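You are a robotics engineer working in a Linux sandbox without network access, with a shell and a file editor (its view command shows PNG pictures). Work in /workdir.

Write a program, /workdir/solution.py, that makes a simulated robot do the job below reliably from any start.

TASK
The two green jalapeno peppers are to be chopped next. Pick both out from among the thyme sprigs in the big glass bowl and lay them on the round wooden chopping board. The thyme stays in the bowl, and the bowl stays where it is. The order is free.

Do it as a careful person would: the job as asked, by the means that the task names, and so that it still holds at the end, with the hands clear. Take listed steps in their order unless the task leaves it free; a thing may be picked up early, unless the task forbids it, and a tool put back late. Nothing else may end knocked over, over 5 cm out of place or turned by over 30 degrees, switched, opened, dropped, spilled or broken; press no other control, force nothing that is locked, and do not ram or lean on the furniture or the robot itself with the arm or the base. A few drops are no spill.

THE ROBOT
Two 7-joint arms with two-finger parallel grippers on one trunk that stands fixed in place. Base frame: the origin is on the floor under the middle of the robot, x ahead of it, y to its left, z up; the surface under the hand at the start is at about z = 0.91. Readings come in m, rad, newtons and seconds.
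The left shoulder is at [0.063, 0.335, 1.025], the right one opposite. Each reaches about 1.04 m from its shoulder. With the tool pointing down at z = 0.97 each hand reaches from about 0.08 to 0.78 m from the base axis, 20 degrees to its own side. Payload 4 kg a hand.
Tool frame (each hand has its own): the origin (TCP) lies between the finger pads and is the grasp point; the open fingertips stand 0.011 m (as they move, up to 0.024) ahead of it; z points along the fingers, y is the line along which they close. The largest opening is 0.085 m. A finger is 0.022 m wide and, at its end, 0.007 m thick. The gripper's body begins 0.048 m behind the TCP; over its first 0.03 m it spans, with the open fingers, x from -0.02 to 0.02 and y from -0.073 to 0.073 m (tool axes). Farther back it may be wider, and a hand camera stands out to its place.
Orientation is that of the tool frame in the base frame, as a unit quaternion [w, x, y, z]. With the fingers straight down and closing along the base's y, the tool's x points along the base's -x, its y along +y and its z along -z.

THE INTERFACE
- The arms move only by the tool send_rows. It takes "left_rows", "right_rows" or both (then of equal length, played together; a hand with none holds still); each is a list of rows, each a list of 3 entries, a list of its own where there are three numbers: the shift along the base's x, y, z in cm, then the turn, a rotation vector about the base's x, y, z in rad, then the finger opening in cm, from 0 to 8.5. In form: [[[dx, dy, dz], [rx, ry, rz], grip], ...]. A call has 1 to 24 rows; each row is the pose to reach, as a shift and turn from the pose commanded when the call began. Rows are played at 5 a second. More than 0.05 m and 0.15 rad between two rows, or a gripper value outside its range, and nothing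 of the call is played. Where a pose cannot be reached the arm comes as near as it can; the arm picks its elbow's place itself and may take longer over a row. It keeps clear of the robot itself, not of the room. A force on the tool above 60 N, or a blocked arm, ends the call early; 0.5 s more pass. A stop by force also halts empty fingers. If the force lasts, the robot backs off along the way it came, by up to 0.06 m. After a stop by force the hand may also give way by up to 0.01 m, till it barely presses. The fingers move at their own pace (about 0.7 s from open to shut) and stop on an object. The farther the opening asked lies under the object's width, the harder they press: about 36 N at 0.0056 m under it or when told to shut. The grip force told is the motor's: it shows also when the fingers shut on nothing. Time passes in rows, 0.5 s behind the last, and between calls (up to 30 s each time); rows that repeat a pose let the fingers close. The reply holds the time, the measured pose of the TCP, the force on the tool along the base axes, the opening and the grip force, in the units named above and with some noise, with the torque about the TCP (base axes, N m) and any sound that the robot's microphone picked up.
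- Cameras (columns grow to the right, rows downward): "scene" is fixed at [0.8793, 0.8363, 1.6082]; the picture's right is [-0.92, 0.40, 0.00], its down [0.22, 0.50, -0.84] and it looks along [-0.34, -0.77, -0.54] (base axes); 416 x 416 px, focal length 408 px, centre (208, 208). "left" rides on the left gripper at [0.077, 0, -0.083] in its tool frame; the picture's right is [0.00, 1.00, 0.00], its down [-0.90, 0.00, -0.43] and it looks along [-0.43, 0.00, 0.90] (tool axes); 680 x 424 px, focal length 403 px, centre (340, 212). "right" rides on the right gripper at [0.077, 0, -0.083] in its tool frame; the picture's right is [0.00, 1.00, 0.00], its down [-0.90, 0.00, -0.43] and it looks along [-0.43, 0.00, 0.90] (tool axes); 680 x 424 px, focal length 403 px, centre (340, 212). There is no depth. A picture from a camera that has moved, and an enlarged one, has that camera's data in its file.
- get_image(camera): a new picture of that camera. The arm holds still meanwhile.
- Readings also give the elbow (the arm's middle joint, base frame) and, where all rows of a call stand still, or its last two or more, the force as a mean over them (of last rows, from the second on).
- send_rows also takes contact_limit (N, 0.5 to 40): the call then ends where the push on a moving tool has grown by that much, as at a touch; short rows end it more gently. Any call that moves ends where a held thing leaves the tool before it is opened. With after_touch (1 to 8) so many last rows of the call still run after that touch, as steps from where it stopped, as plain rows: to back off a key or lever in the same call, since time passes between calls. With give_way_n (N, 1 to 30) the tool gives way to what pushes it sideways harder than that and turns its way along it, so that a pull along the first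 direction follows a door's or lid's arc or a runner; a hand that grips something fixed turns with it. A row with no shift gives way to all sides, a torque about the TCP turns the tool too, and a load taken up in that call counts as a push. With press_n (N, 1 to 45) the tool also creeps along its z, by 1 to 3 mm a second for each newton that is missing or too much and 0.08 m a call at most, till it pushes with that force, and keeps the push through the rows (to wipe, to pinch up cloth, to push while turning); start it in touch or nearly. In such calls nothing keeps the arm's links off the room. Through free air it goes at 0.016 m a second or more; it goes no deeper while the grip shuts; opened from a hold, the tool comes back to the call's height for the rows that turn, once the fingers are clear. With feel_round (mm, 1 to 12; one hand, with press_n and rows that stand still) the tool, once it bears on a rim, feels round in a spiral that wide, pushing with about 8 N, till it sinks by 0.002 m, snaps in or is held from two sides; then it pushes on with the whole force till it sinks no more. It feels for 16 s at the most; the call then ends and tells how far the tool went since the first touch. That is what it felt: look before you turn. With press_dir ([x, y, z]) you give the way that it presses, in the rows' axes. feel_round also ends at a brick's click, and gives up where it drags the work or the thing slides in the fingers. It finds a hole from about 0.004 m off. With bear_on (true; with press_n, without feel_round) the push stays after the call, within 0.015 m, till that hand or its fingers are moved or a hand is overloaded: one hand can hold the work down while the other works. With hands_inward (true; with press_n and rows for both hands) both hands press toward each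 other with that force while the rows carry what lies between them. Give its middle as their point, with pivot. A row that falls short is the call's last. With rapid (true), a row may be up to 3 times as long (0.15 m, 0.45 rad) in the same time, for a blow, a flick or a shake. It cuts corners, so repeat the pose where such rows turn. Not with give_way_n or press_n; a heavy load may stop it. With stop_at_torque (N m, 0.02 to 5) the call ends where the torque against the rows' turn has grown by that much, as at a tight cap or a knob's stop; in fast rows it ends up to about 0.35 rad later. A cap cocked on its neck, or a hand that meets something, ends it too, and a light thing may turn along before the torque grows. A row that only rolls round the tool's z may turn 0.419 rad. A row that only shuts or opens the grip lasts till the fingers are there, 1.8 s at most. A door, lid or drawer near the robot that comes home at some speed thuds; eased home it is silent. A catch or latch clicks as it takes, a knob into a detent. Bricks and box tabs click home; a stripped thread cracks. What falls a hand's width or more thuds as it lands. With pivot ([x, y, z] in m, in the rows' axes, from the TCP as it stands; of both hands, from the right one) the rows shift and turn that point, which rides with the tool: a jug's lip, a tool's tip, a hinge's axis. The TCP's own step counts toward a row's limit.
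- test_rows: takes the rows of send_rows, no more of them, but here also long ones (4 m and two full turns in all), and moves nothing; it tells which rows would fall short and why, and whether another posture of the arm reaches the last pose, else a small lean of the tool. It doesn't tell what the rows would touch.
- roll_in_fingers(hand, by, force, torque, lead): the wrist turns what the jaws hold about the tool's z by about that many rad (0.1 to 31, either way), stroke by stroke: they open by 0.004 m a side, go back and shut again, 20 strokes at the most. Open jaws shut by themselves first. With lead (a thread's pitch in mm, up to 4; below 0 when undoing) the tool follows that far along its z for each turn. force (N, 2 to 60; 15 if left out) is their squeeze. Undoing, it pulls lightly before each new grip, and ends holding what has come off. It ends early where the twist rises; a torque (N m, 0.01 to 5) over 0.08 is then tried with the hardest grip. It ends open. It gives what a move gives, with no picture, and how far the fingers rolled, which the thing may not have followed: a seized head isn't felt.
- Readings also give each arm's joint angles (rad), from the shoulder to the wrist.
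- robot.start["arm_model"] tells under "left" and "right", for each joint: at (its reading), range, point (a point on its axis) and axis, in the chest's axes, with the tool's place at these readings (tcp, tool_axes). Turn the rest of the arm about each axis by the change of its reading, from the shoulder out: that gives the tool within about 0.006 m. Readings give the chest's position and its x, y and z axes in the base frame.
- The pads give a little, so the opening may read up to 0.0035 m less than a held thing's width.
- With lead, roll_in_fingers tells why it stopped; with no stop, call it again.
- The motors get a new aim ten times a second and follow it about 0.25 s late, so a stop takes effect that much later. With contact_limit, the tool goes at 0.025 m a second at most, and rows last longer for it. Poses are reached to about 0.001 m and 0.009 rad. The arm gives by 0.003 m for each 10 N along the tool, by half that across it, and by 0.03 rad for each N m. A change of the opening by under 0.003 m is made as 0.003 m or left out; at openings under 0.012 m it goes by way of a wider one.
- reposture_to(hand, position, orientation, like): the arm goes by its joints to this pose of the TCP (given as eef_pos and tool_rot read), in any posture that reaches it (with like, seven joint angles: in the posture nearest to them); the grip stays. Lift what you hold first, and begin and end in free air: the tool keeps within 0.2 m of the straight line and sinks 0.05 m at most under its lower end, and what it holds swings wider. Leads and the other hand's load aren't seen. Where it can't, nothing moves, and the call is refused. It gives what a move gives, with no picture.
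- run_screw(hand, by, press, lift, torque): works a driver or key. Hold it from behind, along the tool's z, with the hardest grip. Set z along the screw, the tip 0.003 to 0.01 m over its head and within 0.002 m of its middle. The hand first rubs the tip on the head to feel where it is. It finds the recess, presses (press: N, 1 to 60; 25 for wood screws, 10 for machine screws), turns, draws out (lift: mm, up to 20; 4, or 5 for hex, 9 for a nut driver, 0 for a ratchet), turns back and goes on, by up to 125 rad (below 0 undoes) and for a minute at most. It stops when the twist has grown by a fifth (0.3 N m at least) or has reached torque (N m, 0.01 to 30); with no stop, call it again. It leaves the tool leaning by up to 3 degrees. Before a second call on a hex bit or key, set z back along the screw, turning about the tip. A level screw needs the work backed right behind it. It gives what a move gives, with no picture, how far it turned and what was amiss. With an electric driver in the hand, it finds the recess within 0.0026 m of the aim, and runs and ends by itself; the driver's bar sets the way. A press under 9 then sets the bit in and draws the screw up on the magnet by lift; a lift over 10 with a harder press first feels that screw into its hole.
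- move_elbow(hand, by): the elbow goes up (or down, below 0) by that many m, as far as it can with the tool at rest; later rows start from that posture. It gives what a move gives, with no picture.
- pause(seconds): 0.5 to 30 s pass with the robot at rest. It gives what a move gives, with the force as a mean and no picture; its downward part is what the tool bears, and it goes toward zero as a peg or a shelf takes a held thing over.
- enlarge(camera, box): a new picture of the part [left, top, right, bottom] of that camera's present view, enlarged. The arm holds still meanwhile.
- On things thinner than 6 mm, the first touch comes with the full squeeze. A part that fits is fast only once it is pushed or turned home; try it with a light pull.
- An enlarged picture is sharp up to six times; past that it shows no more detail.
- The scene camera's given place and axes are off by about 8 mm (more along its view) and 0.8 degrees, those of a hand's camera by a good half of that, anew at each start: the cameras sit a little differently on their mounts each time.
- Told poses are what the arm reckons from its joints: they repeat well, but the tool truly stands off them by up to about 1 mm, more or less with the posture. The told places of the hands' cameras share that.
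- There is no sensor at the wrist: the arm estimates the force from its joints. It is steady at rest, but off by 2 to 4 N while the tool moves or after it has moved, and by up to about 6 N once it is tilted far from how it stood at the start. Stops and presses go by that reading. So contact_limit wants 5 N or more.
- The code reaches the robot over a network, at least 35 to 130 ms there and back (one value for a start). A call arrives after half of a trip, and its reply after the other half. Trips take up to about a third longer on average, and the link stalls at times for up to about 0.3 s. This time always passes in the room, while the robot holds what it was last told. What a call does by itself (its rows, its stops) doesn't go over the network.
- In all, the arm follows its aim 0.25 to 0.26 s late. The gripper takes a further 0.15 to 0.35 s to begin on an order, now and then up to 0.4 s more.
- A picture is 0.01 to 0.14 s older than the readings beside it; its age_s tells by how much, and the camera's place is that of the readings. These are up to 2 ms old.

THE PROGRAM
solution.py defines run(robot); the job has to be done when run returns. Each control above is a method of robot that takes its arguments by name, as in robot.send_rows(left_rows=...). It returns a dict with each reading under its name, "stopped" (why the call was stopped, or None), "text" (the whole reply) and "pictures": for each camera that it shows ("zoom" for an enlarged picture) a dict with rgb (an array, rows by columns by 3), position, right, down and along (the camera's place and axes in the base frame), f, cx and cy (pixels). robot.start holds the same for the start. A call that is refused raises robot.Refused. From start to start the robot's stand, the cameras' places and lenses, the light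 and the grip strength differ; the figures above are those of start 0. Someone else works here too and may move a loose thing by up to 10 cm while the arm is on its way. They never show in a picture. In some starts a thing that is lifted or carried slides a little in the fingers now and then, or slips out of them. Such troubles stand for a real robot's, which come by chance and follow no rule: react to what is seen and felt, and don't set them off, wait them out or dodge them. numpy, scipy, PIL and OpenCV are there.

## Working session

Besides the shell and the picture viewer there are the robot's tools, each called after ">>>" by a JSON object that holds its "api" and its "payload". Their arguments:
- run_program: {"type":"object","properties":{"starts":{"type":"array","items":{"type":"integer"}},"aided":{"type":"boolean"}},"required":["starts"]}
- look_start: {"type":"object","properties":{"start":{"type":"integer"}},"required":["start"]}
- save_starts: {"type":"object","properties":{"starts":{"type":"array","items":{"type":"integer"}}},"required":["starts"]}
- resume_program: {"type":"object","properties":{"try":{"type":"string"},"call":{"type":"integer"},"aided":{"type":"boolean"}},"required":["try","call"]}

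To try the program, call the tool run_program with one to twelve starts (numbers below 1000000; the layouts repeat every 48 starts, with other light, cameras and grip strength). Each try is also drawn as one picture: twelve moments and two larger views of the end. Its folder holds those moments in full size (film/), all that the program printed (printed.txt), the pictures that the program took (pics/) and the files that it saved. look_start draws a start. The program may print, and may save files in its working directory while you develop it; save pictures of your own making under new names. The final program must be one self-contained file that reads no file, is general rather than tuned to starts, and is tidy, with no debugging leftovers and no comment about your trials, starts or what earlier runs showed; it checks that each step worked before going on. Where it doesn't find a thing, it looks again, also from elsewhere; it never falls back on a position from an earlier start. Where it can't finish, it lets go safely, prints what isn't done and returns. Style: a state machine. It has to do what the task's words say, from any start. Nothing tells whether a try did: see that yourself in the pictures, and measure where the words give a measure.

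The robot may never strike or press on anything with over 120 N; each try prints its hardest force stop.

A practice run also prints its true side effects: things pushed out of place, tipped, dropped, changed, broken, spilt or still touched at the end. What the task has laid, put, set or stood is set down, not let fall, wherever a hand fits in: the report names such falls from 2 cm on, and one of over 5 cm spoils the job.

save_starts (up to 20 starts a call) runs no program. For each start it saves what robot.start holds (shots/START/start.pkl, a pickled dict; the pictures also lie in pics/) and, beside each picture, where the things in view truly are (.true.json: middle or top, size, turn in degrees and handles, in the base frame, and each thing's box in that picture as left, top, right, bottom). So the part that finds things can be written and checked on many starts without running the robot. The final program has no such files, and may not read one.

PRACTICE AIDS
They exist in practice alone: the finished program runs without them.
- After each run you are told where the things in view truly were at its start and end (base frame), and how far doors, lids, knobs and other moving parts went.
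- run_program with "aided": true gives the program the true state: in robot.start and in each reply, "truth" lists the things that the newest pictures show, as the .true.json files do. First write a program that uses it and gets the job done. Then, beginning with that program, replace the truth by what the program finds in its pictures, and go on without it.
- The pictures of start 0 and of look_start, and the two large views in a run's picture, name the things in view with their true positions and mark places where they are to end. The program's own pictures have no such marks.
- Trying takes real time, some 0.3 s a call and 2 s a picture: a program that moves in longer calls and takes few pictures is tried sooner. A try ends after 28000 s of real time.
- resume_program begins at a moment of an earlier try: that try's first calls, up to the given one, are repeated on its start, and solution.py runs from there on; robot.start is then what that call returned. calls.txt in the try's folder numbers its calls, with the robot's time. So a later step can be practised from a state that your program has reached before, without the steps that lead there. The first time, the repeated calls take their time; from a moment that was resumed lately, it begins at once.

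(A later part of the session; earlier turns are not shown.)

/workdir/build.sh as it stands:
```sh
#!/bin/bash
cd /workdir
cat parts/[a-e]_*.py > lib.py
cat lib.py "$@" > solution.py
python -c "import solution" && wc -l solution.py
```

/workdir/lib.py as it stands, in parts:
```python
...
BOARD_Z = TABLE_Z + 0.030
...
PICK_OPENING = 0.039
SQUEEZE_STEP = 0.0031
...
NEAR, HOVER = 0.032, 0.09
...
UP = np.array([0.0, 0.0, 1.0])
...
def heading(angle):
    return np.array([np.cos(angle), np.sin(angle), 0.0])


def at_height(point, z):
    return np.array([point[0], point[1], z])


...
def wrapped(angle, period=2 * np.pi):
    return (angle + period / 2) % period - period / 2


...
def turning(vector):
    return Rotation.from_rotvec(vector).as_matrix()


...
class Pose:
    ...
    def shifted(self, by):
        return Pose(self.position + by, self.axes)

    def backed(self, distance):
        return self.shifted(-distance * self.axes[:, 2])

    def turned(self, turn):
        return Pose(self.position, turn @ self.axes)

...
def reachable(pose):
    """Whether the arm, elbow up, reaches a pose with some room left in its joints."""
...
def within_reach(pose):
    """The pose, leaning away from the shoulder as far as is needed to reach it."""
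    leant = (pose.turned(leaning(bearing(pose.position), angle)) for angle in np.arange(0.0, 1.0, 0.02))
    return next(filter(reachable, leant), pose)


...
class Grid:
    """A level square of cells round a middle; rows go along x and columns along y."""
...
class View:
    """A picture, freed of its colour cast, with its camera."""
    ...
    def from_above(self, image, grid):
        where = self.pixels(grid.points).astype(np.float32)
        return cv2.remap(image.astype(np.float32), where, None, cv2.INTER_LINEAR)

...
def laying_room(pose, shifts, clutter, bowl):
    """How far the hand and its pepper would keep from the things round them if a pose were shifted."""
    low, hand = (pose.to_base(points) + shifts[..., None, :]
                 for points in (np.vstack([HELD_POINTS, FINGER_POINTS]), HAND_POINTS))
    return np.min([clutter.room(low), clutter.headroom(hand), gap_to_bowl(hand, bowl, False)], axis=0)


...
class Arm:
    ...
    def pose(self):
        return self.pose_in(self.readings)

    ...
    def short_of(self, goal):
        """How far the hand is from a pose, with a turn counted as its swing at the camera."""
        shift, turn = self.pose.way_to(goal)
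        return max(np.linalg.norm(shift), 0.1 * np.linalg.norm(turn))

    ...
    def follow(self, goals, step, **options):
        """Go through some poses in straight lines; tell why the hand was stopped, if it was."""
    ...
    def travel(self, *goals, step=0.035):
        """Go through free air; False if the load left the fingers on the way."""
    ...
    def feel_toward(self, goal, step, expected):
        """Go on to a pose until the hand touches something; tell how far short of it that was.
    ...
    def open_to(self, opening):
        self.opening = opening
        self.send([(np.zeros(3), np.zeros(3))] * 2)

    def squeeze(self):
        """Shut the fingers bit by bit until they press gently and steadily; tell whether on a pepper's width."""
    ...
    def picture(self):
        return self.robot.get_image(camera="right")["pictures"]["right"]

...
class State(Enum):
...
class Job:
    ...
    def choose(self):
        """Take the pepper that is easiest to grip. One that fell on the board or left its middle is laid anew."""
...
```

```bash
cd /workdir && cat > rel.py <<'E'
import pickle,sys,numpy as np
from scipy.spatial.transform import Rotation as R
for d in sys.argv[1:]:
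    L=pickle.load(open(d+'/log.pkl','rb'));print(d)
    for i,(tag,r) in enumerate(L):
        if tag=='lay' and L[i+1][0]=='release':
            p=np.array(r['right_eef_pos']); A=R.from_quat(np.roll(r['right_tool_rot'],-1)).as_matrix()
            js=[u for u in r['truth'] if 'jala' in u['name']]
            sz=min(js,key=lambda u:np.linalg.norm(np.array(u['centre'])-p))['size'][0]
            out=[]
            for j in range(i-1,i+5):
                q=L[j][1]
                u=[u for u in q['truth'] if 'jala' in u['name'] and u['size'][0]==sz]
                if not u: continue
                u=u[0]; c=np.array(u['centre']); loc=(c-p)@A*1000
                out.append('%.0f,%.0f z%.0f y%.0f r%.0f'%(loc[0],loc[1],c[2]*1000-900,u['yaw'],u['tilt'])+(' w%.1f %.0fN'%(q['right_gripper_width']*1000,q['right_finger_force']) if 'right_eef_pos' in q and j<i+2 else '')+(' SOUND:'+str(q['sound']) if q.get('sound') else ''))
            print(' ',sz,'pitch%.0f roll%.0f Fz%.0f'%(np.degrees(np.arcsin(A[2,0])),np.degrees(np.arcsin(A[2,1])),r['right_wrist_force'][2]),' | '.join(out))
E
python rel.py runs/013_* runs/011_*; python - <<'E'
import pickle
L=pickle.load(open('/workdir/runs/013_start30/log.pkl','rb'))
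for i in (53,54,55):
    print({k:v for k,v in L[i][1].items() if k not in('truth','pictures','text')}.keys()); print(L[i][1]['text'][:600])
print([u for u in L[54][1]['truth'] if 'jala' in u['name'] or 'board' in u['name']])
E
```

```text
runs/013_start17
  0.099 pitch27 roll8 Fz0 -9,2 z70 y61 r34 | -16,0 z55 y61 r33 w24.0 18N | -16,0 z52 y61 r36 w25.6 1N | -16,0 z52 y61 r36 | -16,0 z52 y61 r36 | -16,0 z52 y61 r36
  0.094 pitch11 roll16 Fz3 14,6 z73 y-125 r34 | 10,-0 z54 y-128 r32 w26.4 11N | 11,0 z53 y-128 r26 w28.0 0N | 11,-2 z52 y-127 r32 | 10,-2 z52 y-127 r33 | 10,-2 z52 y-127 r33
runs/013_start19
  0.099 pitch18 roll6 Fz1 -5,1 z68 y61 r36 | -9,-1 z53 y61 r34 w24.4 10N | -9,0 z52 y60 r36 w25.7 1N | -9,0 z52 y60 r36 | -9,0 z52 y60 r36 | -9,0 z52 y60 r36
  0.094 pitch4 roll7 Fz0 11,3 z70 y-82 r33 | 10,-0 z52 y-82 r33 w26.1 6N | 10,-0 z52 y-82 r33 w28.4 0N | 10,-0 z52 y-82 r33 | 10,-0 z52 y-82 r33 | 10,-0 z52 y-82 r33
runs/013_start20
  0.099 pitch12 roll10 Fz1 -7,2 z70 y72 r29 | -11,0 z54 y72 r28 w24.4 11N | -11,0 z52 y73 r36 w26.0 0N | -11,0 z52 y73 r36 | -11,0 z52 y73 r36 | -11,0 z52 y73 r36
  0.094 pitch3 roll8 Fz-0 10,3 z72 y-45 r27 | 9,0 z53 y-45 r27 w26.8 10N | 9,0 z52 y-45 r32 w27.6 0N | 9,0 z52 y-45 r33 | 9,0 z52 y-45 r33 | 9,0 z52 y-45 r33
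runs/013_start22
  0.099 pitch23 roll4 Fz0 -6,-1 z74 y61 r34 | -15,-1 z55 y61 r34 w24.0 13N | -23,2 z53 y69 r72 w25.2 0N | -24,4 z53 y69 r76 | -24,4 z53 y69 r76 | -24,4 z53 y69 r76
  0.094 pitch13 roll21 Fz-0 14,4 z74 y-91 r32 | 8,-1 z56 y-91 r32 w27.6 6N | 9,-3 z53 y-91 r25 w30.7 0N | 9,-5 z52 y-90 r34 | 9,-4 z52 y-90 r31 | 9,-4 z52 y-90 r30
runs/013_start23
  0.099 pitch13 roll-1 Fz0 -8,-2 z71 y15 r40 | -11,-1 z54 y15 r38 w24.4 11N | -10,-1 z53 y15 r46 w25.6 0N | -10,-1 z53 y15 r46 | -10,-1 z53 y15 r46 | -10,-1 z53 y15 r46
  0.094 pitch14 roll4 Fz2 13,2 z74 y-139 r32 | 8,-1 z56 y-140 r31 w26.0 8N | 7,0 z53 y-141 r29 w27.9 0N | 7,0 z53 y-141 r28 | 7,0 z53 y-141 r28 | 7,0 z53 y-141 r28
runs/013_start24
  0.099 pitch16 roll5 Fz2 -8,0 z69 y62 r35 | -13,-0 z54 y61 r35 w24.3 14N | -2,-2 z53 y65 r156 w26.8 4N | -1,-1 z53 y66 r159 | -1,-1 z53 y66 r159 | -1,-1 z53 y66 r159
  0.094 pitch5 roll10 Fz2 10,3 z73 y-114 r24 | 8,-0 z53 y-114 r24 w26.8 13N | 8,-0 z52 y-115 r30 w28.9 0N | 9,-1 z52 y-115 r32 | 9,-2 z52 y-115 r33 | 9,-2 z52 y-115 r33
runs/013_start25
  0.099 pitch11 roll7 Fz0 -4,3 z71 y61 r31 | -7,1 z54 y61 r32 w24.5 10N | -7,2 z52 y60 r36 w25.7 1N | -8,0 z52 y60 r36 | -8,0 z52 y60 r36 | -8,0 z52 y60 r36
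  0.094 pitch4 roll5 Fz1 8,1 z73 y-55 r23 | 7,1 z53 y-56 r23 w27.2 9N | 8,-0 z53 y-56 r28 w29.2 0N | 7,-2 z52 y-56 r31 | 7,-2 z52 y-55 r33 | 7,-2 z52 y-55 r33
runs/013_start26
  0.099 pitch24 roll5 Fz1 -5,3 z71 y51 r37 | -12,-0 z55 y51 r36 w24.5 13N | -12,-1 z53 y48 r40 w25.5 0N | -12,-2 z53 y46 r41 | -12,-2 z53 y46 r42 | -11,-2 z53 y45 r42
  0.094 pitch8 roll14 Fz2 9,6 z72 y-115 r23 | 6,0 z53 y-115 r24 w27.2 11N | 7,-0 z53 y-115 r28 w28.5 0N | 7,-0 z53 y-115 r28 | 7,-0 z53 y-115 r28 | 7,-0 z53 y-115 r28
runs/013_start27
  0.099 pitch21 roll5 Fz2 -7,1 z70 y62 r33 | -13,-0 z54 y62 r33 w24.4 14N | -11,-0 z53 y61 r37 w25.6 0N | -12,5 z52 y61 r28 | -12,5 z52 y61 r28 | -12,5 z52 y61 r28
  0.094 pitch8 roll17 Fz2 13,5 z73 y-111 r29 | 10,-0 z55 y-112 r27 w27.1 13N | 10,-1 z53 y-112 r24 w28.3 1N | 9,-1 z53 y-112 r29 | 10,-2 z52 y-112 r31 | 10,-2 z52 y-111 r33
runs/013_start28
  0.099 pitch11 roll-3 Fz-3 -8,-2 z68 y3 r44 | -9,0 z54 y3 r43 w24.3 6N | -10,-1 z52 y3 r36 w25.9 0N | -10,-1 z52 y3 r36 | -10,-1 z52 y3 r36 | -10,-1 z52 y3 r36
  0.094 pitch6 roll4 Fz-2 11,0 z72 y-114 r26 | 8,-0 z54 y-114 r25 w26.9 6N | 8,-2 z52 y-114 r32 w28.8 0N | 8,-2 z52 y-114 r33 | 8,-2 z52 y-114 r33 | 8,-2 z52 y-114 r33
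runs/013_start30
  0.099 pitch8 roll7 Fz3 -4,1 z70 y62 r32 | -6,-0 z53 y62 r32 w24.5 12N | -6,-0 z57 y59 r44 w25.1 0N | -54,-5 z54 y117 r155 | -50,1 z53 y119 r159 | -50,1 z53 y119 r159
  0.094 pitch9 roll11 Fz2 10,4 z73 y-101 r36 | 8,0 z56 y-102 r35 w26.4 8N | 7,0 z52 y-103 r33 w28.8 0N | 7,0 z52 y-103 r33 | 7,0 z52 y-103 r33 | 7,0 z52 y-103 r33
runs/013_start31
  0.099 pitch27 roll6 Fz1 -5,1 z69 y39 r36 | -12,0 z53 y38 r35 w24.4 12N | -14,0 z52 y38 r34 w25.5 1N | -13,1 z52 y38 r36 | -13,1 z52 y38 r36 | -13,1 z52 y38 r36
  0.094 pitch12 roll9 Fz3 13,3 z74 y-172 r32 | 9,0 z54 y-175 r29 w26.4 10N | 41,-24 z53 y-128 r18 w28.4 0N | 41,-24 z53 y-128 r18 | 41,-24 z53 y-128 r18 | 41,-24 z53 y-128 r18
runs/011_start12
  0.099 pitch23 roll4 Fz1 -5,0 z70 y49 r35 | -12,-0 z53 y49 r33 w24.3 11N | 15,1 z54 y43 r119 w27.5 5N | 13,4 z53 y40 r139 | 13,4 z53 y39 r139 | 13,4 z53 y39 r139
  0.094 pitch12 roll10 Fz2 11,2 z72 y-159 r24 | 7,-0 z54 y-164 r22 w27.2 10N | -2,0 z53 y-157 r14 w29.4 4N | -2,0 z53 y-157 r14 | -2,0 z53 y-157 r15 | -2,0 z53 y-157 r15
runs/011_start13
  0.099 pitch8 roll4 Fz0 -8,1 z70 y60 r34 | -9,0 z53 y61 r34 w24.5 11N | -8,1 z53 y61 r38 w25.2 1N | -9,0 z53 y61 r37 | -8,-0 z53 y61 r36 | -8,-0 z53 y61 r35
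  0.094 pitch4 roll3 Fz0 7,2 z72 y-101 r24 | 7,1 z53 y-102 r24 w27.4 8N | 7,-0 z53 y-102 r28 w28.8 0N | 7,-0 z53 y-102 r28 | 7,-0 z53 y-102 r28 | 7,-0 z53 y-102 r28
runs/011_start14
  0.099 pitch21 roll6 Fz1 -4,1 z69 y39 r37 | -8,0 z55 y39 r37 w24.1 14N | -7,0 z52 y38 r36 w25.6 1N | -7,0 z52 y38 r36 | -7,0 z52 y38 r36 | -7,0 z52 y38 r36
  0.094 pitch0 roll19 Fz2 9,6 z72 y-32 r41 | 9,0 z54 y-32 r41 w26.3 9N | 8,1 z53 y-33 r35 w28.4 0N | 7,2 z53 y-34 r30 | 7,2 z53 y-34 r30 | 7,2 z53 y-34 r30
runs/011_start15
  0.099 pitch11 roll4 Fz2 -6,2 z69 y50 r37 | -8,0 z53 y50 r36 w24.5 9N | -8,0 z53 y49 r36 w25.7 1N | -9,-1 z53 y50 r35 | -9,-1 z53 y50 r35 | -9,-1 z53 y50 r35
  0.094 pitch4 roll5 Fz1 9,2 z71 y-112 r28 | 9,0 z53 y-112 r29 w26.4 7N | 8,-1 z53 y-112 r28 w28.7 0N | 8,-1 z53 y-112 r28 | 8,-1 z53 y-112 r28 | 8,-1 z53 y-112 r28
runs/011_start16
  0.099 pitch24 roll5 Fz-2 -7,0 z69 y49 r33 | -13,-0 z54 y50 r33 w24.4 14N | -12,-0 z52 y50 r36 w25.6 0N | -12,-0 z52 y50 r36 | -12,-0 z52 y50 r36 | -12,-0 z52 y50 r36
  0.094 pitch12 roll10 Fz0 13,3 z72 y-171 r24 | 8,0 z53 y-174 r18 w27.2 13N | 9,-1 z53 y-174 r14 w28.3 1N | 9,1 z53 y-175 r11 | 9,1 z53 y-175 r9 | 9,2 z53 y-176 r6
runs/011_start21
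  0.099 pitch27 roll5 Fz0 -6,1 z69 y38 r35 | -12,-0 z53 y37 r35 w23.9 17N | -13,-1 z52 y38 r36 w25.7 0N | -13,-1 z52 y38 r36 | -13,-1 z52 y38 r36 | -13,-1 z52 y38 r36
  0.094 pitch-1 roll16 Fz2 6,4 z72 y-103 r38 | 7,-0 z53 y-105 r39 w26.0 8N | 7,0 z52 y-105 r35 w27.9 0N | 7,3 z53 y-106 r28 | 6,2 z52 y-106 r29 | 7,2 z52 y-106 r28
runs/011_start29
  0.099 pitch16 roll4 Fz1 -4,0 z71 y61 r33 | -10,-1 z53 y61 r34 w24.4 12N | -9,-0 z52 y61 r38 w25.5 0N | -9,-0 z52 y61 r38 | -9,-0 z52 y61 r38 | -9,-0 z52 y61 r38
  0.094 pitch6 roll13 Fz2 13,4 z73 y-89 r28 | 10,-1 z54 y-89 r28 w27.3 10N | 10,0 z53 y-91 r28 w28.3 0N | 10,-1 z53 y-91 r28 | 10,-1 z53 y-91 r28 | 10,-1 z53 y-91 r28
runs/011_start7
  0.099 pitch21 roll4 Fz-2 -7,2 z70 y-21 r37 | -13,0 z53 y-20 r37 w24.4 16N | -14,0 z52 y-20 r36 w25.5 0N | -14,0 z52 y-20 r36 | -13,-0 z53 y-20 r38 | -13,-0 z53 y-21 r40
  0.094 pitch2 roll20 Fz-0 6,8 z73 y-34 r34 | 6,-0 z53 y-34 r34 w27.3 10N | 7,1 z52 y-34 r34 w28.3 0N | 7,1 z52 y-34 r33 | 7,1 z52 y-34 r33 | 7,1 z52 y-34 r33
dict_keys(['stopped', 't', 'left_eef_pos', 'left_tool_rot', 'left_wrist_force', 'left_torque', 'left_gripper_width', 'left_finger_force', 'left_joint angles', 'left_elbow', 'right_eef_pos', 'right_tool_rot', 'right_wrist_force', 'right_torque', 'right_gripper_width', 'right_finger_force', 'right_joint angles', 'right_elbow', "right joints allow a turn about the tool's z of", 'chest position', 'chest axes', 'stopped in row 16 (right hand)'])
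t: 78.5
left_eef_pos: [0.36, 0.4002, 1.2]
left_tool_rot: [0.001, -0.407, 0.914, -0.001]
left_wrist_force: [0.7, -0.6, 0.1]
left_torque: [0.18, 0.1, 0.19]
left_gripper_width: 0.0853
left_finger_force: 0.1
left_joint angles: [0.098, -0.01, 0.33, 1.375, 0.002, 1.773, 2.536]
left_elbow: [0.0579, 0.336, 1.446]
right_eef_pos: [0.6622, 0.0879, 0.9673]
right_tool_rot: [0.014, 0.838, 0.538, 0.09]
right_wrist_force: [-0.1, 1.2, 2.6]
right_torque: [-0.26, 0.05, 0.05]
right_gripper_width: 0.0245
right_finger_force: 11.6
right_joint angles: [0.679, 1.056, 0.325, 0.396, -0.258, 1.529, 0.588]
right_elbow: [0
dict_keys(['stopped', 't', 'left_eef_pos', 'left_tool_rot', 'left_wrist_force', 'left_mean force', 'left_torque', 'left_gripper_width', 'left_finger_force', 'left_joint angles', 'left_elbow', 'right_eef_pos', 'right_tool_rot', 'right_wrist_force', 'right_mean force', 'right_torque', 'right_gripper_width', 'right_finger_force', 'right_joint angles', 'right_elbow', "right joints allow a turn about the tool's z of", 'chest position', 'chest axes'])
t: 80.0
left_eef_pos: [0.36, 0.4002, 1.2]
left_tool_rot: [0.001, -0.407, 0.914, -0.001]
left_wrist_force: [0.7, -0.6, 0.2]
left_mean force: [0.71, -0.56, 0.23]
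left_torque: [0.19, 0.1, 0.2]
left_gripper_width: 0.0853
left_finger_force: 0.1
left_joint angles: [0.098, -0.01, 0.33, 1.375, 0.002, 1.773, 2.536]
left_elbow: [0.0579, 0.336, 1.446]
right_eef_pos: [0.6623, 0.0879, 0.9673]
right_tool_rot: [0.014, 0.838, 0.538, 0.09]
right_wrist_force: [0.5, 1.0, 1.2]
right_mean force: [0.25, 1.16, 1.94]
right_torque: [-0.19, 0.06, 0.05]
right_gripper_width: 0.0251
right_finger_force: 0.5
right_joint ang
dict_keys(['stopped', 't', 'left_eef_pos', 'left_tool_rot', 'left_wrist_force', 'left_mean force', 'left_torque', 'left_gripper_width', 'left_finger_force', 'left_joint angles', 'left_elbow', 'right_eef_pos', 'right_tool_rot', 'right_wrist_force', 'right_mean force', 'right_torque', 'right_gripper_width', 'right_finger_force', 'right_joint angles', 'right_elbow', "right joints allow a turn about the tool's z of", 'chest position', 'chest axes'])
t: 81.5
left_eef_pos: [0.36, 0.4002, 1.2]
left_tool_rot: [0.001, -0.407, 0.914, -0.001]
left_wrist_force: [0.6, -0.7, 0.2]
left_mean force: [0.69, -0.57, 0.2]
left_torque: [0.21, 0.07, 0.2]
left_gripper_width: 0.0853
left_finger_force: 0.1
left_joint angles: [0.098, -0.01, 0.33, 1.375, 0.002, 1.773, 2.536]
left_elbow: [0.0579, 0.336, 1.446]
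right_eef_pos: [0.6623, 0.0878, 0.9673]
right_tool_rot: [0.014, 0.838, 0.538, 0.09]
right_wrist_force: [1.6, 1.1, 2.0]
right_mean force: [0.54, 1.06, 1.16]
right_torque: [-0.25, 0.29, 0.02]
right_gripper_width: 0.0397
right_finger_force: 0.1
right_joint ang
[{'name': 'jalapeno pepper', 'centre': [0.757, -0.231, 0.931], 'size': [0.094, 0.03, 0.027], 'yaw': -78.0, 'tilt': 23, 'foot_top_z': [0.907, 0.954]}, {'name': 'round chopping board', 'centre': [0.636, 0.15, 0.925], 'size': [0.457, 0.457, 0.03], 'yaw': -155.0, 'tilt': 0, 'foot_top_z': [0.91, 0.94]}, {'name': 'jalapeno pepper', 'centre': [0.661, 0.083, 0.957], 'size': [0.099, 0.03, 0.027], 'yaw': 59.0, 'tilt': 44, 'foot_top_z': [0.928, 0.986]}]
```

```bash
cd /workdir && mkdir -p sc && cat > sc/pop.py <<'E'

def _scenario(job, spy, line):
    arm = job.arm; orig = job.lay
    rng = np.random.default_rng(int(abs(spy.start['right_eef_pos'][0]) * 1e4))
    res = []
    def tr(sz=None):
        js = [u for u in arm.readings['truth'] if 'jala' in u['name']]
        u = min(js, key=lambda u: np.linalg.norm(np.array(u['centre']) - arm.pose.position)) if sz is None else [u for u in js if u['size'][0] == sz][0]
        return u['size'][0], np.array(u['centre']), np.radians(u['yaw']), u['tilt']
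    def lay():
        home = job.laying
        arm.travel(within_reach(home.backed(NEAR)), home.shifted(UP * 0.018), step=0.015); arm.picture()
        sz = tr()[0]
        for k in range(25):
            v = k % 5
            goal = within_reach(home.shifted(np.r_[rng.uniform(-0.006, 0.006, 2), 0]).turned(turning(UP * rng.uniform(-0.15, 0.15))))
            arm.follow([goal.shifted(UP * 0.012)], 0.015)
            if v < 4: arm.feel_toward(goal.shifted(-UP * 0.014), 0.0016, 0.019)
            else: arm.follow([goal.shifted(UP * 0.003)], 0.003)
            if v in (2, 3): arm.follow([arm.pose.shifted(UP * 0.0015)], 0.003)
            _, c0, y0, t0 = tr(sz); p0 = arm.pose; fz = arm.readings['right_wrist_force'][2]
            if v in (0, 2): arm.open_to(arm.opening + 1.5 * SQUEEZE_STEP)
            _, c1, y1, t1 = tr(sz)
            arm.open_to(PICK_OPENING)
            _, c2, y2, t2 = tr(sz)
            arm.follow([within_reach(arm.pose.backed(NEAR))], 0.01)
            _, c3, y3, t3 = tr(sz)
            turn = turning(UP * wrapped(y3 - y0, np.pi)); full = turning(UP * (y3 - y0))
            p = within_reach(Pose(at_height(c3 + full @ (p0.position - c0), home.position[2]), turn @ p0.axes))
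            arm.follow([within_reach(p.backed(NEAR))], 0.02); arm.follow([p], 0.008)
            _, c4, y4, t4 = tr(sz)
            ok = arm.squeeze()
            _, c5, y5, t5 = tr(sz)
            res.append(dict(v=v, sz=sz, fz=fz, c=[c0, c1, c2, c3, c4, c5], y=[y0, y1, y2, y3, y4, y5], t=[t0, t1, t2, t3, t4, t5], ok=ok, f=arm.grip_force))
            _pk.dump(res, open('res.pkl', 'wb'))
            if not ok: return State.RELEASE
            arm.follow([arm.pose.shifted(UP * 0.02)], 0.015)
        return orig()
    job.lay = lay
E
./build.sh parts/z_dev.py sc/pop.py
cat > pops.py <<'E'
import pickle,sys,numpy as np,collections
S=collections.defaultdict(list)
for d in sys.argv[1:]:
    for k,r in enumerate(pickle.load(open(d+'/res.pkl','rb'))):
        c=np.array(r['c'])*1000; dd=np.linalg.norm(np.diff(c[:,:2],axis=0),axis=1); dt=np.abs(np.diff(r['t'])); dy=np.degrees(np.abs((np.diff(r['y'])+np.pi)%(2*np.pi)-np.pi))
        pop=(dd>7)|(dt>30)|(dy>12)
        S[r['v']].append(pop)
        if pop.any(): print(d[-3:],k,'v',r['v'],r['sz'],'fz',r['fz'],'d',dd.round().astype(int),'tilt',r['t'],'dy',dy.round().astype(int),r['ok'])
for v in sorted(S): print(v,len(S[v]),np.sum(S[v],axis=0))
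E
```

```text
1098 solution.py
```

>>> {"api": "run_program", "payload": {"starts": [30,24,12,28], "aided": true}}

```text
start 30: the program ran to its end; ended at 1094 s after 812 calls; force stops 0; side effects: garlic chip was pushed out of place; picture: runs/014_start30/film.png
truly, at the start (base frame, m): jalapeno pepper middle [0.757, -0.23, 0.931], turned -78.0 degrees; round chopping board middle [0.636, 0.15, 0.925], turned -155.0 degrees; jalapeno pepper middle [0.701, -0.229, 0.93], turned -19.0 degrees; peeled onion middle [0.522, 0.063, 0.966], turned -89.0 degrees; green onion trimming middle [0.46, -0.044, 0.912], turned -55.0 degrees; garlic chip middle [0.606, 0.066, 0.942], turned -72.0 degrees; onion peel middle [0.555, -0.518, 0.958], turned -18.0 degrees; dishwasher program dial middle [0.383, 0.2, 0.777], turned to 0.0 degrees (shut 0.0, open 240.0); onion peel middle [0.54, -0.511, 0.93], turned -90.0 degrees; glass mixing bowl middle [0.739, -0.198, 0.96], turned -90.0 degrees; green onion trimming middle [0.563, -0.496, 0.916], turned -10.0 degrees; onion peel middle [0.57, -0.509, 0.934], turned -17.0 degrees; scrap tub middle [0.575, -0.515, 0.952], turned -90.0 degrees; onion peel middle [0.562, -0.523, 0.938], turned -49.0 degrees; onion peel middle [0.572, -0.541, 0.965], turned 88.0 degrees; dishwasher start button middle [0.392, -0.08, 0.771], slid to -0.0 (shut 0.0, open 0.002)
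truly, at the end (base frame, m): jalapeno pepper middle [0.704, 0.023, 0.952], turned -92.0 degrees; round chopping board middle [0.637, 0.15, 0.925], turned -155.0 degrees; jalapeno pepper middle [0.666, 0.093, 0.953], turned -111.0 degrees; peeled onion middle [0.522, 0.063, 0.966], turned -89.0 degrees; garlic chip middle [0.586, 0.088, 0.942], turned -121.0 degrees; silicone spatula middle [0.475, 0.45, 0.916], turned 70.0 degrees; salt shaker middle [0.6, 0.535, 0.954], turned -90.0 degrees; green onion trimming middle [0.46, -0.044, 0.912], turned -55.0 degrees; thyme sprig middle [0.754, -0.15, 0.932], turned 4.0 degrees; glass mixing bowl middle [0.739, -0.198, 0.96], turned -90.0 degrees; thyme sprig middle [0.769, -0.165, 0.942], turned 1.0 degrees; thyme sprig middle [0.768, -0.17, 0.93], turned 1.0 degrees; thyme sprig middle [0.776, -0.181, 0.943], turned -4.0 degrees
truly, parts that move: dishwasher program dial turns from 0 (shut) to 240 (open) degrees: 0 at the start, 0 to 0 on the way, 0 at the end; dishwasher start button slides from 0 (shut) to 2 (open) mm: -0 at the start, -0 to -0 on the way, -0 at the end
Both peppers lie on the chopping board.
choose(BOWL c0.3 r5) grip(0N)[the fingers did not shut on one pepper alone] choose(BOWL c0.3 r6) grip(0N)[the fingers did not shut on one pepper alone] choose(BOWL c0.2 r7) grip(11N) carry lay(1mm) choose(BOWL c0.1 r7) grip(8N) carry lay(1mm) verify t=1094

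start 24: the program ran to its end; ended at 1021 s after 795 calls; force stops 0; side effects: none; picture: runs/014_start24/film.png
truly, at the start (base frame, m): jalapeno pepper middle [0.757, -0.18, 0.931], turned -78.0 degrees; round chopping board middle [0.636, 0.2, 0.925], turned -155.0 degrees; jalapeno pepper middle [0.701, -0.179, 0.93], turned -19.0 degrees; peeled onion middle [0.522, 0.113, 0.966], turned -89.0 degrees; green onion trimming middle [0.46, 0.006, 0.912], turned -55.0 degrees; garlic chip middle [0.606, 0.116, 0.942], turned -72.0 degrees; dishwasher start button middle [0.392, -0.03, 0.771], slid to -0.0 (shut 0.0, open 0.002); dishwasher program dial middle [0.383, 0.25, 0.777], turned to 0.0 degrees (shut 0.0, open 240.0); onion peel middle [0.555, -0.468, 0.958], turned -18.0 degrees; onion peel middle [0.54, -0.461, 0.93], turned -90.0 degrees; green onion trimming middle [0.563, -0.446, 0.916], turned -10.0 degrees; onion peel middle [0.57, -0.459, 0.934], turned -17.0 degrees; dishwasher power button middle [0.392, 0.31, 0.771], slid to -0.0 (shut 0.0, open 0.002); scrap tub middle [0.575, -0.465, 0.952], turned -90.0 degrees; onion peel middle [0.562, -0.473, 0.938], turned -49.0 degrees
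truly, at the end (base frame, m): jalapeno pepper middle [0.704, 0.083, 0.952], turned -115.0 degrees; round chopping board middle [0.636, 0.2, 0.925], turned -155.0 degrees; jalapeno pepper middle [0.668, 0.145, 0.952], turned 48.0 degrees; peeled onion middle [0.522, 0.113, 0.966], turned -89.0 degrees; garlic chip middle [0.606, 0.116, 0.942], turned -72.0 degrees; silicone spatula middle [0.475, 0.5, 0.916], turned 70.0 degrees; green onion trimming middle [0.46, 0.006, 0.912], turned -55.0 degrees; salt shaker middle [0.6, 0.585, 0.954], turned -90.0 degrees; glass mixing bowl middle [0.739, -0.148, 0.96], turned -90.0 degrees; thyme sprig middle [0.754, -0.1, 0.932], turned 4.0 degrees; thyme sprig middle [0.769, -0.115, 0.942], turned 1.0 degrees; thyme sprig middle [0.768, -0.12, 0.93], turned 1.0 degrees; dishwasher power button middle [0.392, 0.31, 0.771], slid to -0.0 (shut 0.0, open 0.002); thyme sprig middle [0.776, -0.131, 0.943], turned -4.0 degrees; thyme sprig middle [0.774, -0.152, 0.943], turned -16.0 degrees; dishwasher program dial middle [0.383, 0.25, 0.777], turned to 0.0 degrees (shut 0.0, open 240.0)
truly, parts that move: dishwasher start button slides from 0 (shut) to 2 (open) mm: -0 at the start, -0 to -0 on the way, -0 at the end; dishwasher program dial turns from 0 (shut) to 240 (open) degrees: 0 at the start, 0 to 0 on the way, 0 at the end; dishwasher power button slides from 0 (shut) to 2 (open) mm: -0 at the start, -0 to -0 on the way, -0 at the end
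   ! grip ['stopped:stopped in row 2 (right hand): the held thing left the tool; the commanded pose is now the']
   ! grip ['stopped:stopped in row 2 (right hand): the held thing left the tool; the commanded pose is now the']
   ! carry ['stopped:stopped in row 2 (right hand): the held thing left the tool; the commanded pose is now the']
Both peppers lie on the chopping board.
choose(BOWL c0.3 r7) grip(15N) carry lay(-0mm) choose(BOWL c0.2 r9) grip(13N) carry lay(-0mm) verify t=1021

start 12: the program ran to its end; ended at 1080 s after 798 calls; force stops 0; side effects: none; picture: runs/014_start12/film.png
truly, at the start (base frame, m): jalapeno pepper middle [0.757, -0.13, 0.931], turned -78.0 degrees; round chopping board middle [0.636, 0.25, 0.925], turned -155.0 degrees; jalapeno pepper middle [0.701, -0.129, 0.93], turned -19.0 degrees; peeled onion middle [0.522, 0.163, 0.966], turned -89.0 degrees; green onion trimming middle [0.46, 0.056, 0.912], turned -55.0 degrees; garlic chip middle [0.606, 0.166, 0.942], turned -72.0 degrees; onion peel middle [0.555, -0.418, 0.958], turned -18.0 degrees; onion peel middle [0.54, -0.411, 0.93], turned -90.0 degrees; green onion trimming middle [0.563, -0.396, 0.916], turned -10.0 degrees; onion peel middle [0.57, -0.409, 0.934], turned -17.0 degrees; scrap tub middle [0.575, -0.415, 0.952], turned -90.0 degrees; dishwasher start button middle [0.392, 0.02, 0.771], slid to -0.0 (shut 0.0, open 0.002); onion peel middle [0.562, -0.423, 0.938], turned -49.0 degrees; dishwasher program dial middle [0.383, 0.3, 0.777], turned to 0.0 degrees (shut 0.0, open 240.0); onion peel middle [0.572, -0.441, 0.965], turned 88.0 degrees; onion peel middle [0.593, -0.437, 0.949], turned 20.0 degrees
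truly, at the end (base frame, m): jalapeno pepper middle [0.707, 0.135, 0.952], turned -100.0 degrees; round chopping board middle [0.636, 0.25, 0.925], turned -155.0 degrees; jalapeno pepper middle [0.667, 0.182, 0.952], turned 48.0 degrees; peeled onion middle [0.522, 0.163, 0.966], turned -89.0 degrees; garlic chip middle [0.606, 0.166, 0.942], turned -72.0 degrees; silicone spatula middle [0.475, 0.55, 0.916], turned 70.0 degrees; green onion trimming middle [0.46, 0.056, 0.912], turned -55.0 degrees; glass mixing bowl middle [0.739, -0.098, 0.96], turned -90.0 degrees; thyme sprig middle [0.754, -0.05, 0.932], turned 4.0 degrees; salt shaker middle [0.6, 0.635, 0.954], turned -90.0 degrees; thyme sprig middle [0.769, -0.065, 0.942], turned 1.0 degrees; dishwasher power button middle [0.392, 0.36, 0.771], slid to -0.0 (shut 0.0, open 0.002); dishwasher program dial middle [0.383, 0.3, 0.777], turned to 0.0 degrees (shut 0.0, open 240.0); thyme sprig middle [0.768, -0.07, 0.93], turned 1.0 degrees; thyme sprig middle [0.776, -0.081, 0.943], turned -4.0 degrees; thyme sprig middle [0.774, -0.102, 0.943], turned -16.0 degrees
truly, parts that move: dishwasher start button slides from 0 (shut) to 2 (open) mm: -0 at the start, -0 to -0 on the way, -0 at the end; dishwasher program dial turns from 0 (shut) to 240 (open) degrees: 0 at the start, 0 to 0 on the way, 0 at the end; dishwasher power button slides from 0 (shut) to 2 (open) mm: -0 at the start, -0 to -0 on the way, -0 at the end
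   ! grip ['stopped:stopped in row 2 (right hand): the held thing left the tool; the commanded pose is now the']
   ! carry ['stopped:stopped in row 2 (right hand): the held thing left the tool; the commanded pose is now the']
   ! carry ['stopped:stopped in row 2 (right hand): the held thing left the tool; the commanded pose is now the']
   ! carry ['stopped:stopped in row 2 (right hand): the held thing left the tool; the commanded pose is now the']
   ! carry ['stopped:stopped in row 1 (right hand): the held thing left the tool; the commanded pose is now the']
Both peppers lie on the chopping board.
choose(BOWL c0.4 r6) grip(12N) carry lay(-0mm) choose(BOWL c0.3 r10) grip(10N) carry lay(0mm) verify t=1080

start 28: the program ran to its end; ended at 1083 s after 809 calls; force stops 0; side effects: none; picture: runs/014_start28/film.png
truly, at the start (base frame, m): jalapeno pepper middle [0.707, -0.18, 0.931], turned -78.0 degrees; round chopping board middle [0.586, 0.2, 0.925], turned -155.0 degrees; jalapeno pepper middle [0.651, -0.179, 0.93], turned -19.0 degrees; peeled onion middle [0.472, 0.113, 0.966], turned -89.0 degrees; green onion trimming middle [0.41, 0.006, 0.912], turned -55.0 degrees; garlic chip middle [0.556, 0.116, 0.942], turned -72.0 degrees; onion peel middle [0.505, -0.468, 0.958], turned -18.0 degrees; onion peel middle [0.491, -0.461, 0.93], turned -90.0 degrees; scrap tub middle [0.525, -0.465, 0.952], turned -90.0 degrees; onion peel middle [0.52, -0.459, 0.934], turned -17.0 degrees; green onion trimming middle [0.513, -0.446, 0.916], turned -10.0 degrees; onion peel middle [0.512, -0.473, 0.938], turned -49.0 degrees; onion peel middle [0.522, -0.491, 0.965], turned 89.0 degrees; glass mixing bowl middle [0.689, -0.148, 0.96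], turned -90.0 degrees; onion peel middle [0.543, -0.487, 0.949], turned 20.0 degrees; onion peel middle [0.554, -0.471, 0.933], turned -86.0 degrees
truly, at the end (base frame, m): jalapeno pepper middle [0.534, 0.063, 0.952], turned -83.0 degrees; round chopping board middle [0.587, 0.2, 0.925], turned -155.0 degrees; jalapeno pepper middle [0.658, 0.136, 0.952], turned 58.0 degrees; peeled onion middle [0.472, 0.113, 0.966], turned -89.0 degrees; garlic chip middle [0.556, 0.116, 0.942], turned -72.0 degrees; silicone spatula middle [0.425, 0.5, 0.916], turned 70.0 degrees; salt shaker middle [0.55, 0.585, 0.954], turned -90.0 degrees; green onion trimming middle [0.41, 0.006, 0.912], turned -55.0 degrees; thyme sprig middle [0.704, -0.1, 0.932], turned 4.0 degrees; glass mixing bowl middle [0.689, -0.148, 0.96], turned -90.0 degrees; thyme sprig middle [0.719, -0.115, 0.942], turned 1.0 degrees; thyme sprig middle [0.718, -0.12, 0.93], turned 1.0 degrees; thyme sprig middle [0.726, -0.131, 0.943], turned -4.0 degrees; butter pat middle [0.684, 0.526, 0.923]; corn cob middle [0.87, 0.068, 0.934], turned -113.0 degrees; thyme sprig middle [0.723, -0.152, 0.943], turned -15.0 degrees
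truly, parts that move: dishwasher program dial turns from 0 (shut) to 240 (open) degrees: 0 at the start, 0 to 0 on the way, 0 at the end
Both peppers lie on the chopping board.
choose(BOWL c0.2 r7) grip(7N) carry lay(1mm) choose(BOWL c0.1 r9) grip(6N) carry lay(0mm) verify t=1083
```

```bash
cd /workdir && python pops.py runs/014_*
```

```text
t30 0 v 0 0.099 fz 0.6 d [87  0  0  0  2] tilt [37, 66, 66, 66, 66, 59] dy [108   0   0   0   0] True
t30 3 v 3 0.099 fz -0.9 d [ 0 55  0  0  1] tilt [37, 37, 159, 159, 159, 149] dy [ 0 28  0  0  6] True
t30 7 v 2 0.099 fz 2.2 d [83  0  0  0  0] tilt [170, 168, 168, 168, 168, 168] dy [54  0  0  0  1] True
0 40 [1 0 0 0 0]
1 40 [0 0 0 0 0]
2 40 [1 0 0 0 0]
3 40 [0 1 0 0 0]
4 40 [0 0 0 0 0]
```

```bash
cd /workdir && cat > popmap.py <<'E'
import pickle,sys,glob,numpy as np,cv2
from lib import *
L=pickle.load(open('runs/013_start24/log.pkl','rb'))
r=[r for t,r in L if t=='survey' and r.get('pictures') and 'right_eef_pos' not in r][0]
b=np.array([u for u in r['truth'] if 'board' in u['name']][0]['centre']);p=r['pictures']['right']
V=View(p,np.ones(3));mid=at_height(b+[0.02,-0.09,0],BOARD_Z);g=Grid(mid,0.14,0.0004)
im=np.ascontiguousarray(V.from_above(V.rgb,g).astype(np.uint8)[...,::-1]);im2=im.copy()
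def px(rel): q=(rel-np.array([0.02,-0.09])+0.14)/0.0004; return int(q[1]),int(q[0])
def draw(rel,yaw,pop):
    h=heading(yaw)[:2]*0.047; col=(0,0,255) if pop else (255,200,0)
    cv2.line(im2,px(rel-h),px(rel+h),col,2 if pop else 1); cv2.circle(im2,px(rel-h),4,col,-1)
items=[]
for d in glob.glob('runs/01[13]_*'):
    L=pickle.load(open(d+'/log.pkl','rb'))
    b=np.array([u for u in L[0][1]['truth'] if 'board' in u['name']][0]['centre'])
    for i,(tag,r) in enumerate(L):
        if tag=='lay' and L[i+1][0]=='release':
            pp=np.array(r['right_eef_pos']);u=min([u for u in r['truth'] if 'jala' in u['name']],key=lambda u:np.linalg.norm(np.array(u['centre'])-pp))
            w=[w for w in L[i+4][1]['truth'] if 'jala' in w['name'] and w['size']==u['size']][0]
            pop=np.linalg.norm(np.subtract(u['centre'],w['centre'])[:2])>0.007 or abs(u['tilt']-w['tilt'])>30
            items.append(((np.array(u['centre'])-b)[:2],np.radians(u['yaw']),pop))
            if pop: print(d,u['size'][0],items[-1][0],u['yaw'])
for it in sorted(items,key=lambda t:t[2]): draw(*it)
cv2.imwrite('v/a.png',np.hstack([im,im2]))
for d in glob.glob('runs/014_*'):
    L=pickle.load(open(d+'/res.pkl','rb'))
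    if d.endswith('30'):
        for k,r in enumerate(L[:12]): print(k,r['v'],np.round((r['c'][0]-[0.636,0.15,0])*1000),round(np.degrees(r['y'][0])),r['t'][0])
E
python popmap.py
```

```text
runs/013_start31 0.094 [-0.01  -0.147] -175.0
runs/013_start22 0.099 [ 0.03  -0.068] 61.0
runs/013_start24 0.099 [ 0.027 -0.064] 61.0
runs/013_start30 0.099 [ 0.026 -0.066] 62.0
runs/011_start12 0.099 [ 0.023 -0.051] 49.0
runs/011_start12 0.094 [ 0.006 -0.145] -164.0
0 0 [ 22. -72. 955.] 55 37
1 1 [ 25. -53. 954.] -111 59
2 2 [ 26. -62. 953.] -120 36
3 3 [ 34. -53. 954.] -117 37
4 4 [ 30. -55. 954.] -110 145
5 0 [ 35. -54. 953.] -111 159
6 1 [ 29. -62. 953.] -105 158
7 2 [ 24. -56. 954.] -116 170
8 3 [ 31. -60. 954.] -107 167
9 4 [ 23. -50. 953.] -107 168
10 0 [ 31. -60. 953.] -118 161
11 1 [ 32. -58. 953.] -111 159
```

View /workdir/v/a.png

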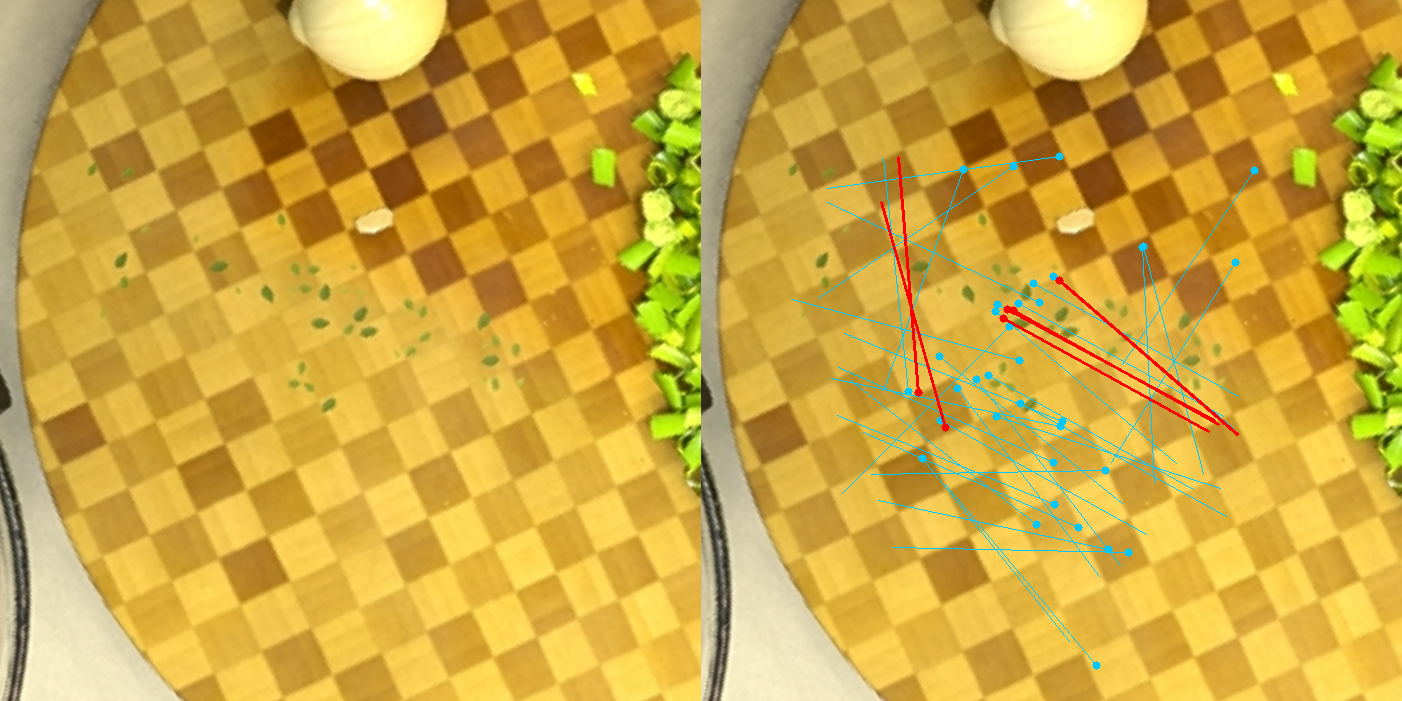

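```bash
cd /workdir && cat > free.py <<'E'
import pickle,sys,glob,numpy as np
tot=0
for d in sys.argv[1:]:
    try: L=pickle.load(open(d+'/log.pkl','rb'))
    except Exception: continue
    if not isinstance(L[0],tuple) or 'truth' not in L[0][1]: continue
    b=np.array([u for u in L[0][1]['truth'] if 'board' in u['name']][0]['centre'])
    for sz in (0.099,0.094):
        last=None;t=0;hand=None;lasthand=None
        for tag,r in L:
            t=r.get('t',t); hand=np.array(r.get('right_eef_pos',hand))
            u=[u for u in r.get('truth',[]) if 'jala' in u['name'] and u['size'][0]==sz]
            if not u: continue
            u=u[0];c=np.array(u['centre'])
            if last and last[1][2]>0.945 and last[1][2]<0.962:
                dist=min(np.linalg.norm(hand-last[1]),np.linalg.norm(last[3]-last[1]))
                if dist>0.04:
                    tot+=t-last[0]
                    if np.linalg.norm(c-last[1])>0.004 or abs(u['yaw']-last[2]['yaw'])>4: print(d,sz,tag,last[0],t,'hand %.0f'%(dist*1000),np.round((last[1]-b)*1000),last[2]['yaw'],last[2]['tilt'],'->',np.round((c-b)*1000),u['yaw'],u['tilt'])
            last=(t,c,u,hand)
print('lying s',tot)
E
python free.py runs/00[48]_* runs/01[134]_*; python -c "import mujoco" 2>&1 | tail -1; nproc
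```

```text
runs/004_start0 0.099 bowlA 51.5 54.2 hand 114 [  40. -104.   28.] 4.0 37 -> [ 31. -72.  29.] 33.0 61
runs/004_start1 0.099 bowlA 37.2 39.1 hand 119 [  50. -100.   28.] -5.0 43 -> [ 52. -93.  28.] -10.0 43
runs/004_start1 0.099 bowlB 39.1 40.6 hand 287 [ 52. -93.  28.] -11.0 43 -> [ 54. -89.  28.] -14.0 43
runs/004_start1 0.099 hover 40.6 43.8 hand 318 [ 54. -89.  28.] -14.0 43 -> [ 57. -82.  28.] -19.0 42
runs/004_start1 0.099 down 45.0 46.9 hand 316 [ 59. -79.  28.] -22.0 42 -> [ 61. -75.  28.] -26.0 42
runs/004_start1 0.099 carry 54.2 56.5 hand 197 [ 75. -61.  28.] -42.0 42 -> [ 79. -57.  28.] -47.0 42
runs/004_start1 0.099 set 58.2 61.8 hand 148 [ 82. -55.  28.] -50.0 42 -> [ 91. -50.  28.] -60.0 41
runs/004_start1 0.099 grip 61.8 63.3 hand 159 [ 92. -50.  28.] -60.0 41 -> [102. -46.  28.] -72.0 41
runs/004_start1 0.099 up 63.3 65.1 hand 169 [102. -46.  28.] -72.0 41 -> [107. -45.  28.] -77.0 41
runs/004_start5 0.099 bowlA 33.2 35.1 hand 114 [  44. -106.   28.] 3.0 30 -> [  46. -182.   27.] -25.0 34
runs/011_start15 0.099 lay 83.4 87.4 hand 86 [ 20. -53.  28.] 50.0 35 -> [38. 11. 36.] -81.0 164
runs/011_start15 0.099 release 87.4 88.9 hand 150 [38. 11. 36.] -81.0 164 -> [42. -5. 28.] -74.0 168
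runs/013_start26 0.099 release 86.8 88.2 hand 92 [ 50. -94.  28.] 42.0 42 -> [ 46. -90.  28.] 36.0 42
runs/013_start26 0.099 release 88.2 89.5 hand 109 [ 46. -90.  28.] 36.0 42 -> [ 44. -85.  28.] 30.0 42
runs/013_start30 0.099 release 81.5 82.9 hand 55 [   1. -109.   29.] 117.0 155 -> [   8. -107.   28.] 119.0 159
runs/013_start31 0.099 release 89.1 90.6 hand 108 [ 69. -92.  27.] 38.0 36 -> [ 70. -89.  27.] 52.0 36
lying s 4149.500000000036
2
```

```bash
cd /workdir && cat > sc/map.py <<'E'

def _scenario(job, spy, line):
    arm = job.arm; choose = job.choose
    seed = int(abs(spy.start['right_eef_pos'][0]) * 1e4 + abs(spy.start['right_eef_pos'][1]) * 1e4)
    rng = np.random.default_rng(seed); res = []
    which = WHICH(spy.start)
    def ch():
        job.peppers = [sorted(job.peppers, key=lambda p: p.middle[0])[which]]
        return choose()
    job.choose = ch
    def tr(sz=None):
        js = [u for u in arm.readings['truth'] if 'jala' in u['name']]
        u = min(js, key=lambda u: np.linalg.norm(np.array(u['centre']) - arm.pose.position)) if sz is None else [u for u in js if u['size'][0] == sz][0]
        return u['size'][0], np.array(u['centre']), np.radians(u['yaw']), u['tilt']
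    def lay():
        home = job.laying
        arm.travel(within_reach(home.backed(NEAR)), home.shifted(UP * 0.018), step=0.015); arm.picture()
        sz, c, yh, _ = tr(); off = arm.pose.position - c; shut = arm.opening
        for k in range(N):
            while True:
                rel = np.r_[rng.uniform(-0.18, 0.18, 2), 0]
                goal = Pose(at_height(job.board + rel, home.position[2] + 0.0005), turning(UP * rng.uniform(-1.5, 1.5)) @ job.grasp.pose.axes)
                if np.linalg.norm(rel) < 0.165 and rel[1] < 0 and reachable(goal.shifted(UP * 0.025)) and laying_room(goal, np.zeros(3), job.board_clutter, job.bowl) > 0.012 and rel[0] > -0.05: break
            for _ in range(3):
                if not arm.follow([arm.pose.shifted(UP * 0.022), goal.shifted(UP * 0.022), goal.shifted(UP * 0.006), goal.shifted(UP * 0.002), goal], 0.04): break
            _, c0, y0, t0 = tr(sz); fz = arm.readings['right_wrist_force'][2]; f = arm.grip_force
            arm.open_to(PICK_OPENING)
            _, c1, y1, t1 = tr(sz)
            arm.readings = spy.pause(seconds=2)
            _, c2, y2, t2 = tr(sz)
            res.append(dict(v=0, sz=sz, fz=fz, c=[c0, c1, c2], y=[y0, y1, y2], t=[t0, t1, t2], ok=f, board=job.board))
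            _pk.dump(res, open('res.pkl', 'wb')); del spy.log[60:]
            if c2[2] < 0.945: break
            now = yh + np.arctan2(*(arm.pose.axes @ home.axes.T)[[1, 0], 0])
            p = within_reach(Pose(at_height(c2 + turning(UP * (y2 - yh)) @ off, home.position[2]), turning(UP * (now - yh + wrapped(y2 - now, np.pi))) @ home.axes))
            if arm.short_of(p) > 0.012: arm.follow([within_reach(arm.pose.backed(NEAR + 0.01)), within_reach(p.backed(NEAR + 0.01)), p], 0.02)
            elif arm.short_of(p) > 0.004: arm.follow([p], 0.02)
            arm.open_to(shut)
        return State.END
    job.lay = lay
N = 260
E
python - <<'E'
import pickle
for s in (3,8,13,18,23,28,33):
    print(s,pickle.load(open(f'/workdir/shots/{s}/start.pkl','rb'))['right_eef_pos'])
E
```

```text
3 [0.2955, -0.5891, 1.2144]
8 [0.2952, -0.5892, 1.204]
13 [0.295, -0.5891, 1.1653]
18 [0.3219, -0.194, 1.192]
23 [0.3245, -0.1912, 1.2288]
28 [0.4051, -0.2173, 1.1654]
33 [0.4058, -0.2172, 1.1657]
```

```bash
cd /workdir && echo "WHICH = lambda s: int(s['right_eef_pos'][0] > 0.4)" >> sc/map.py && ./build.sh parts/z_dev.py sc/map.py
```

```text
1101 solution.py
```

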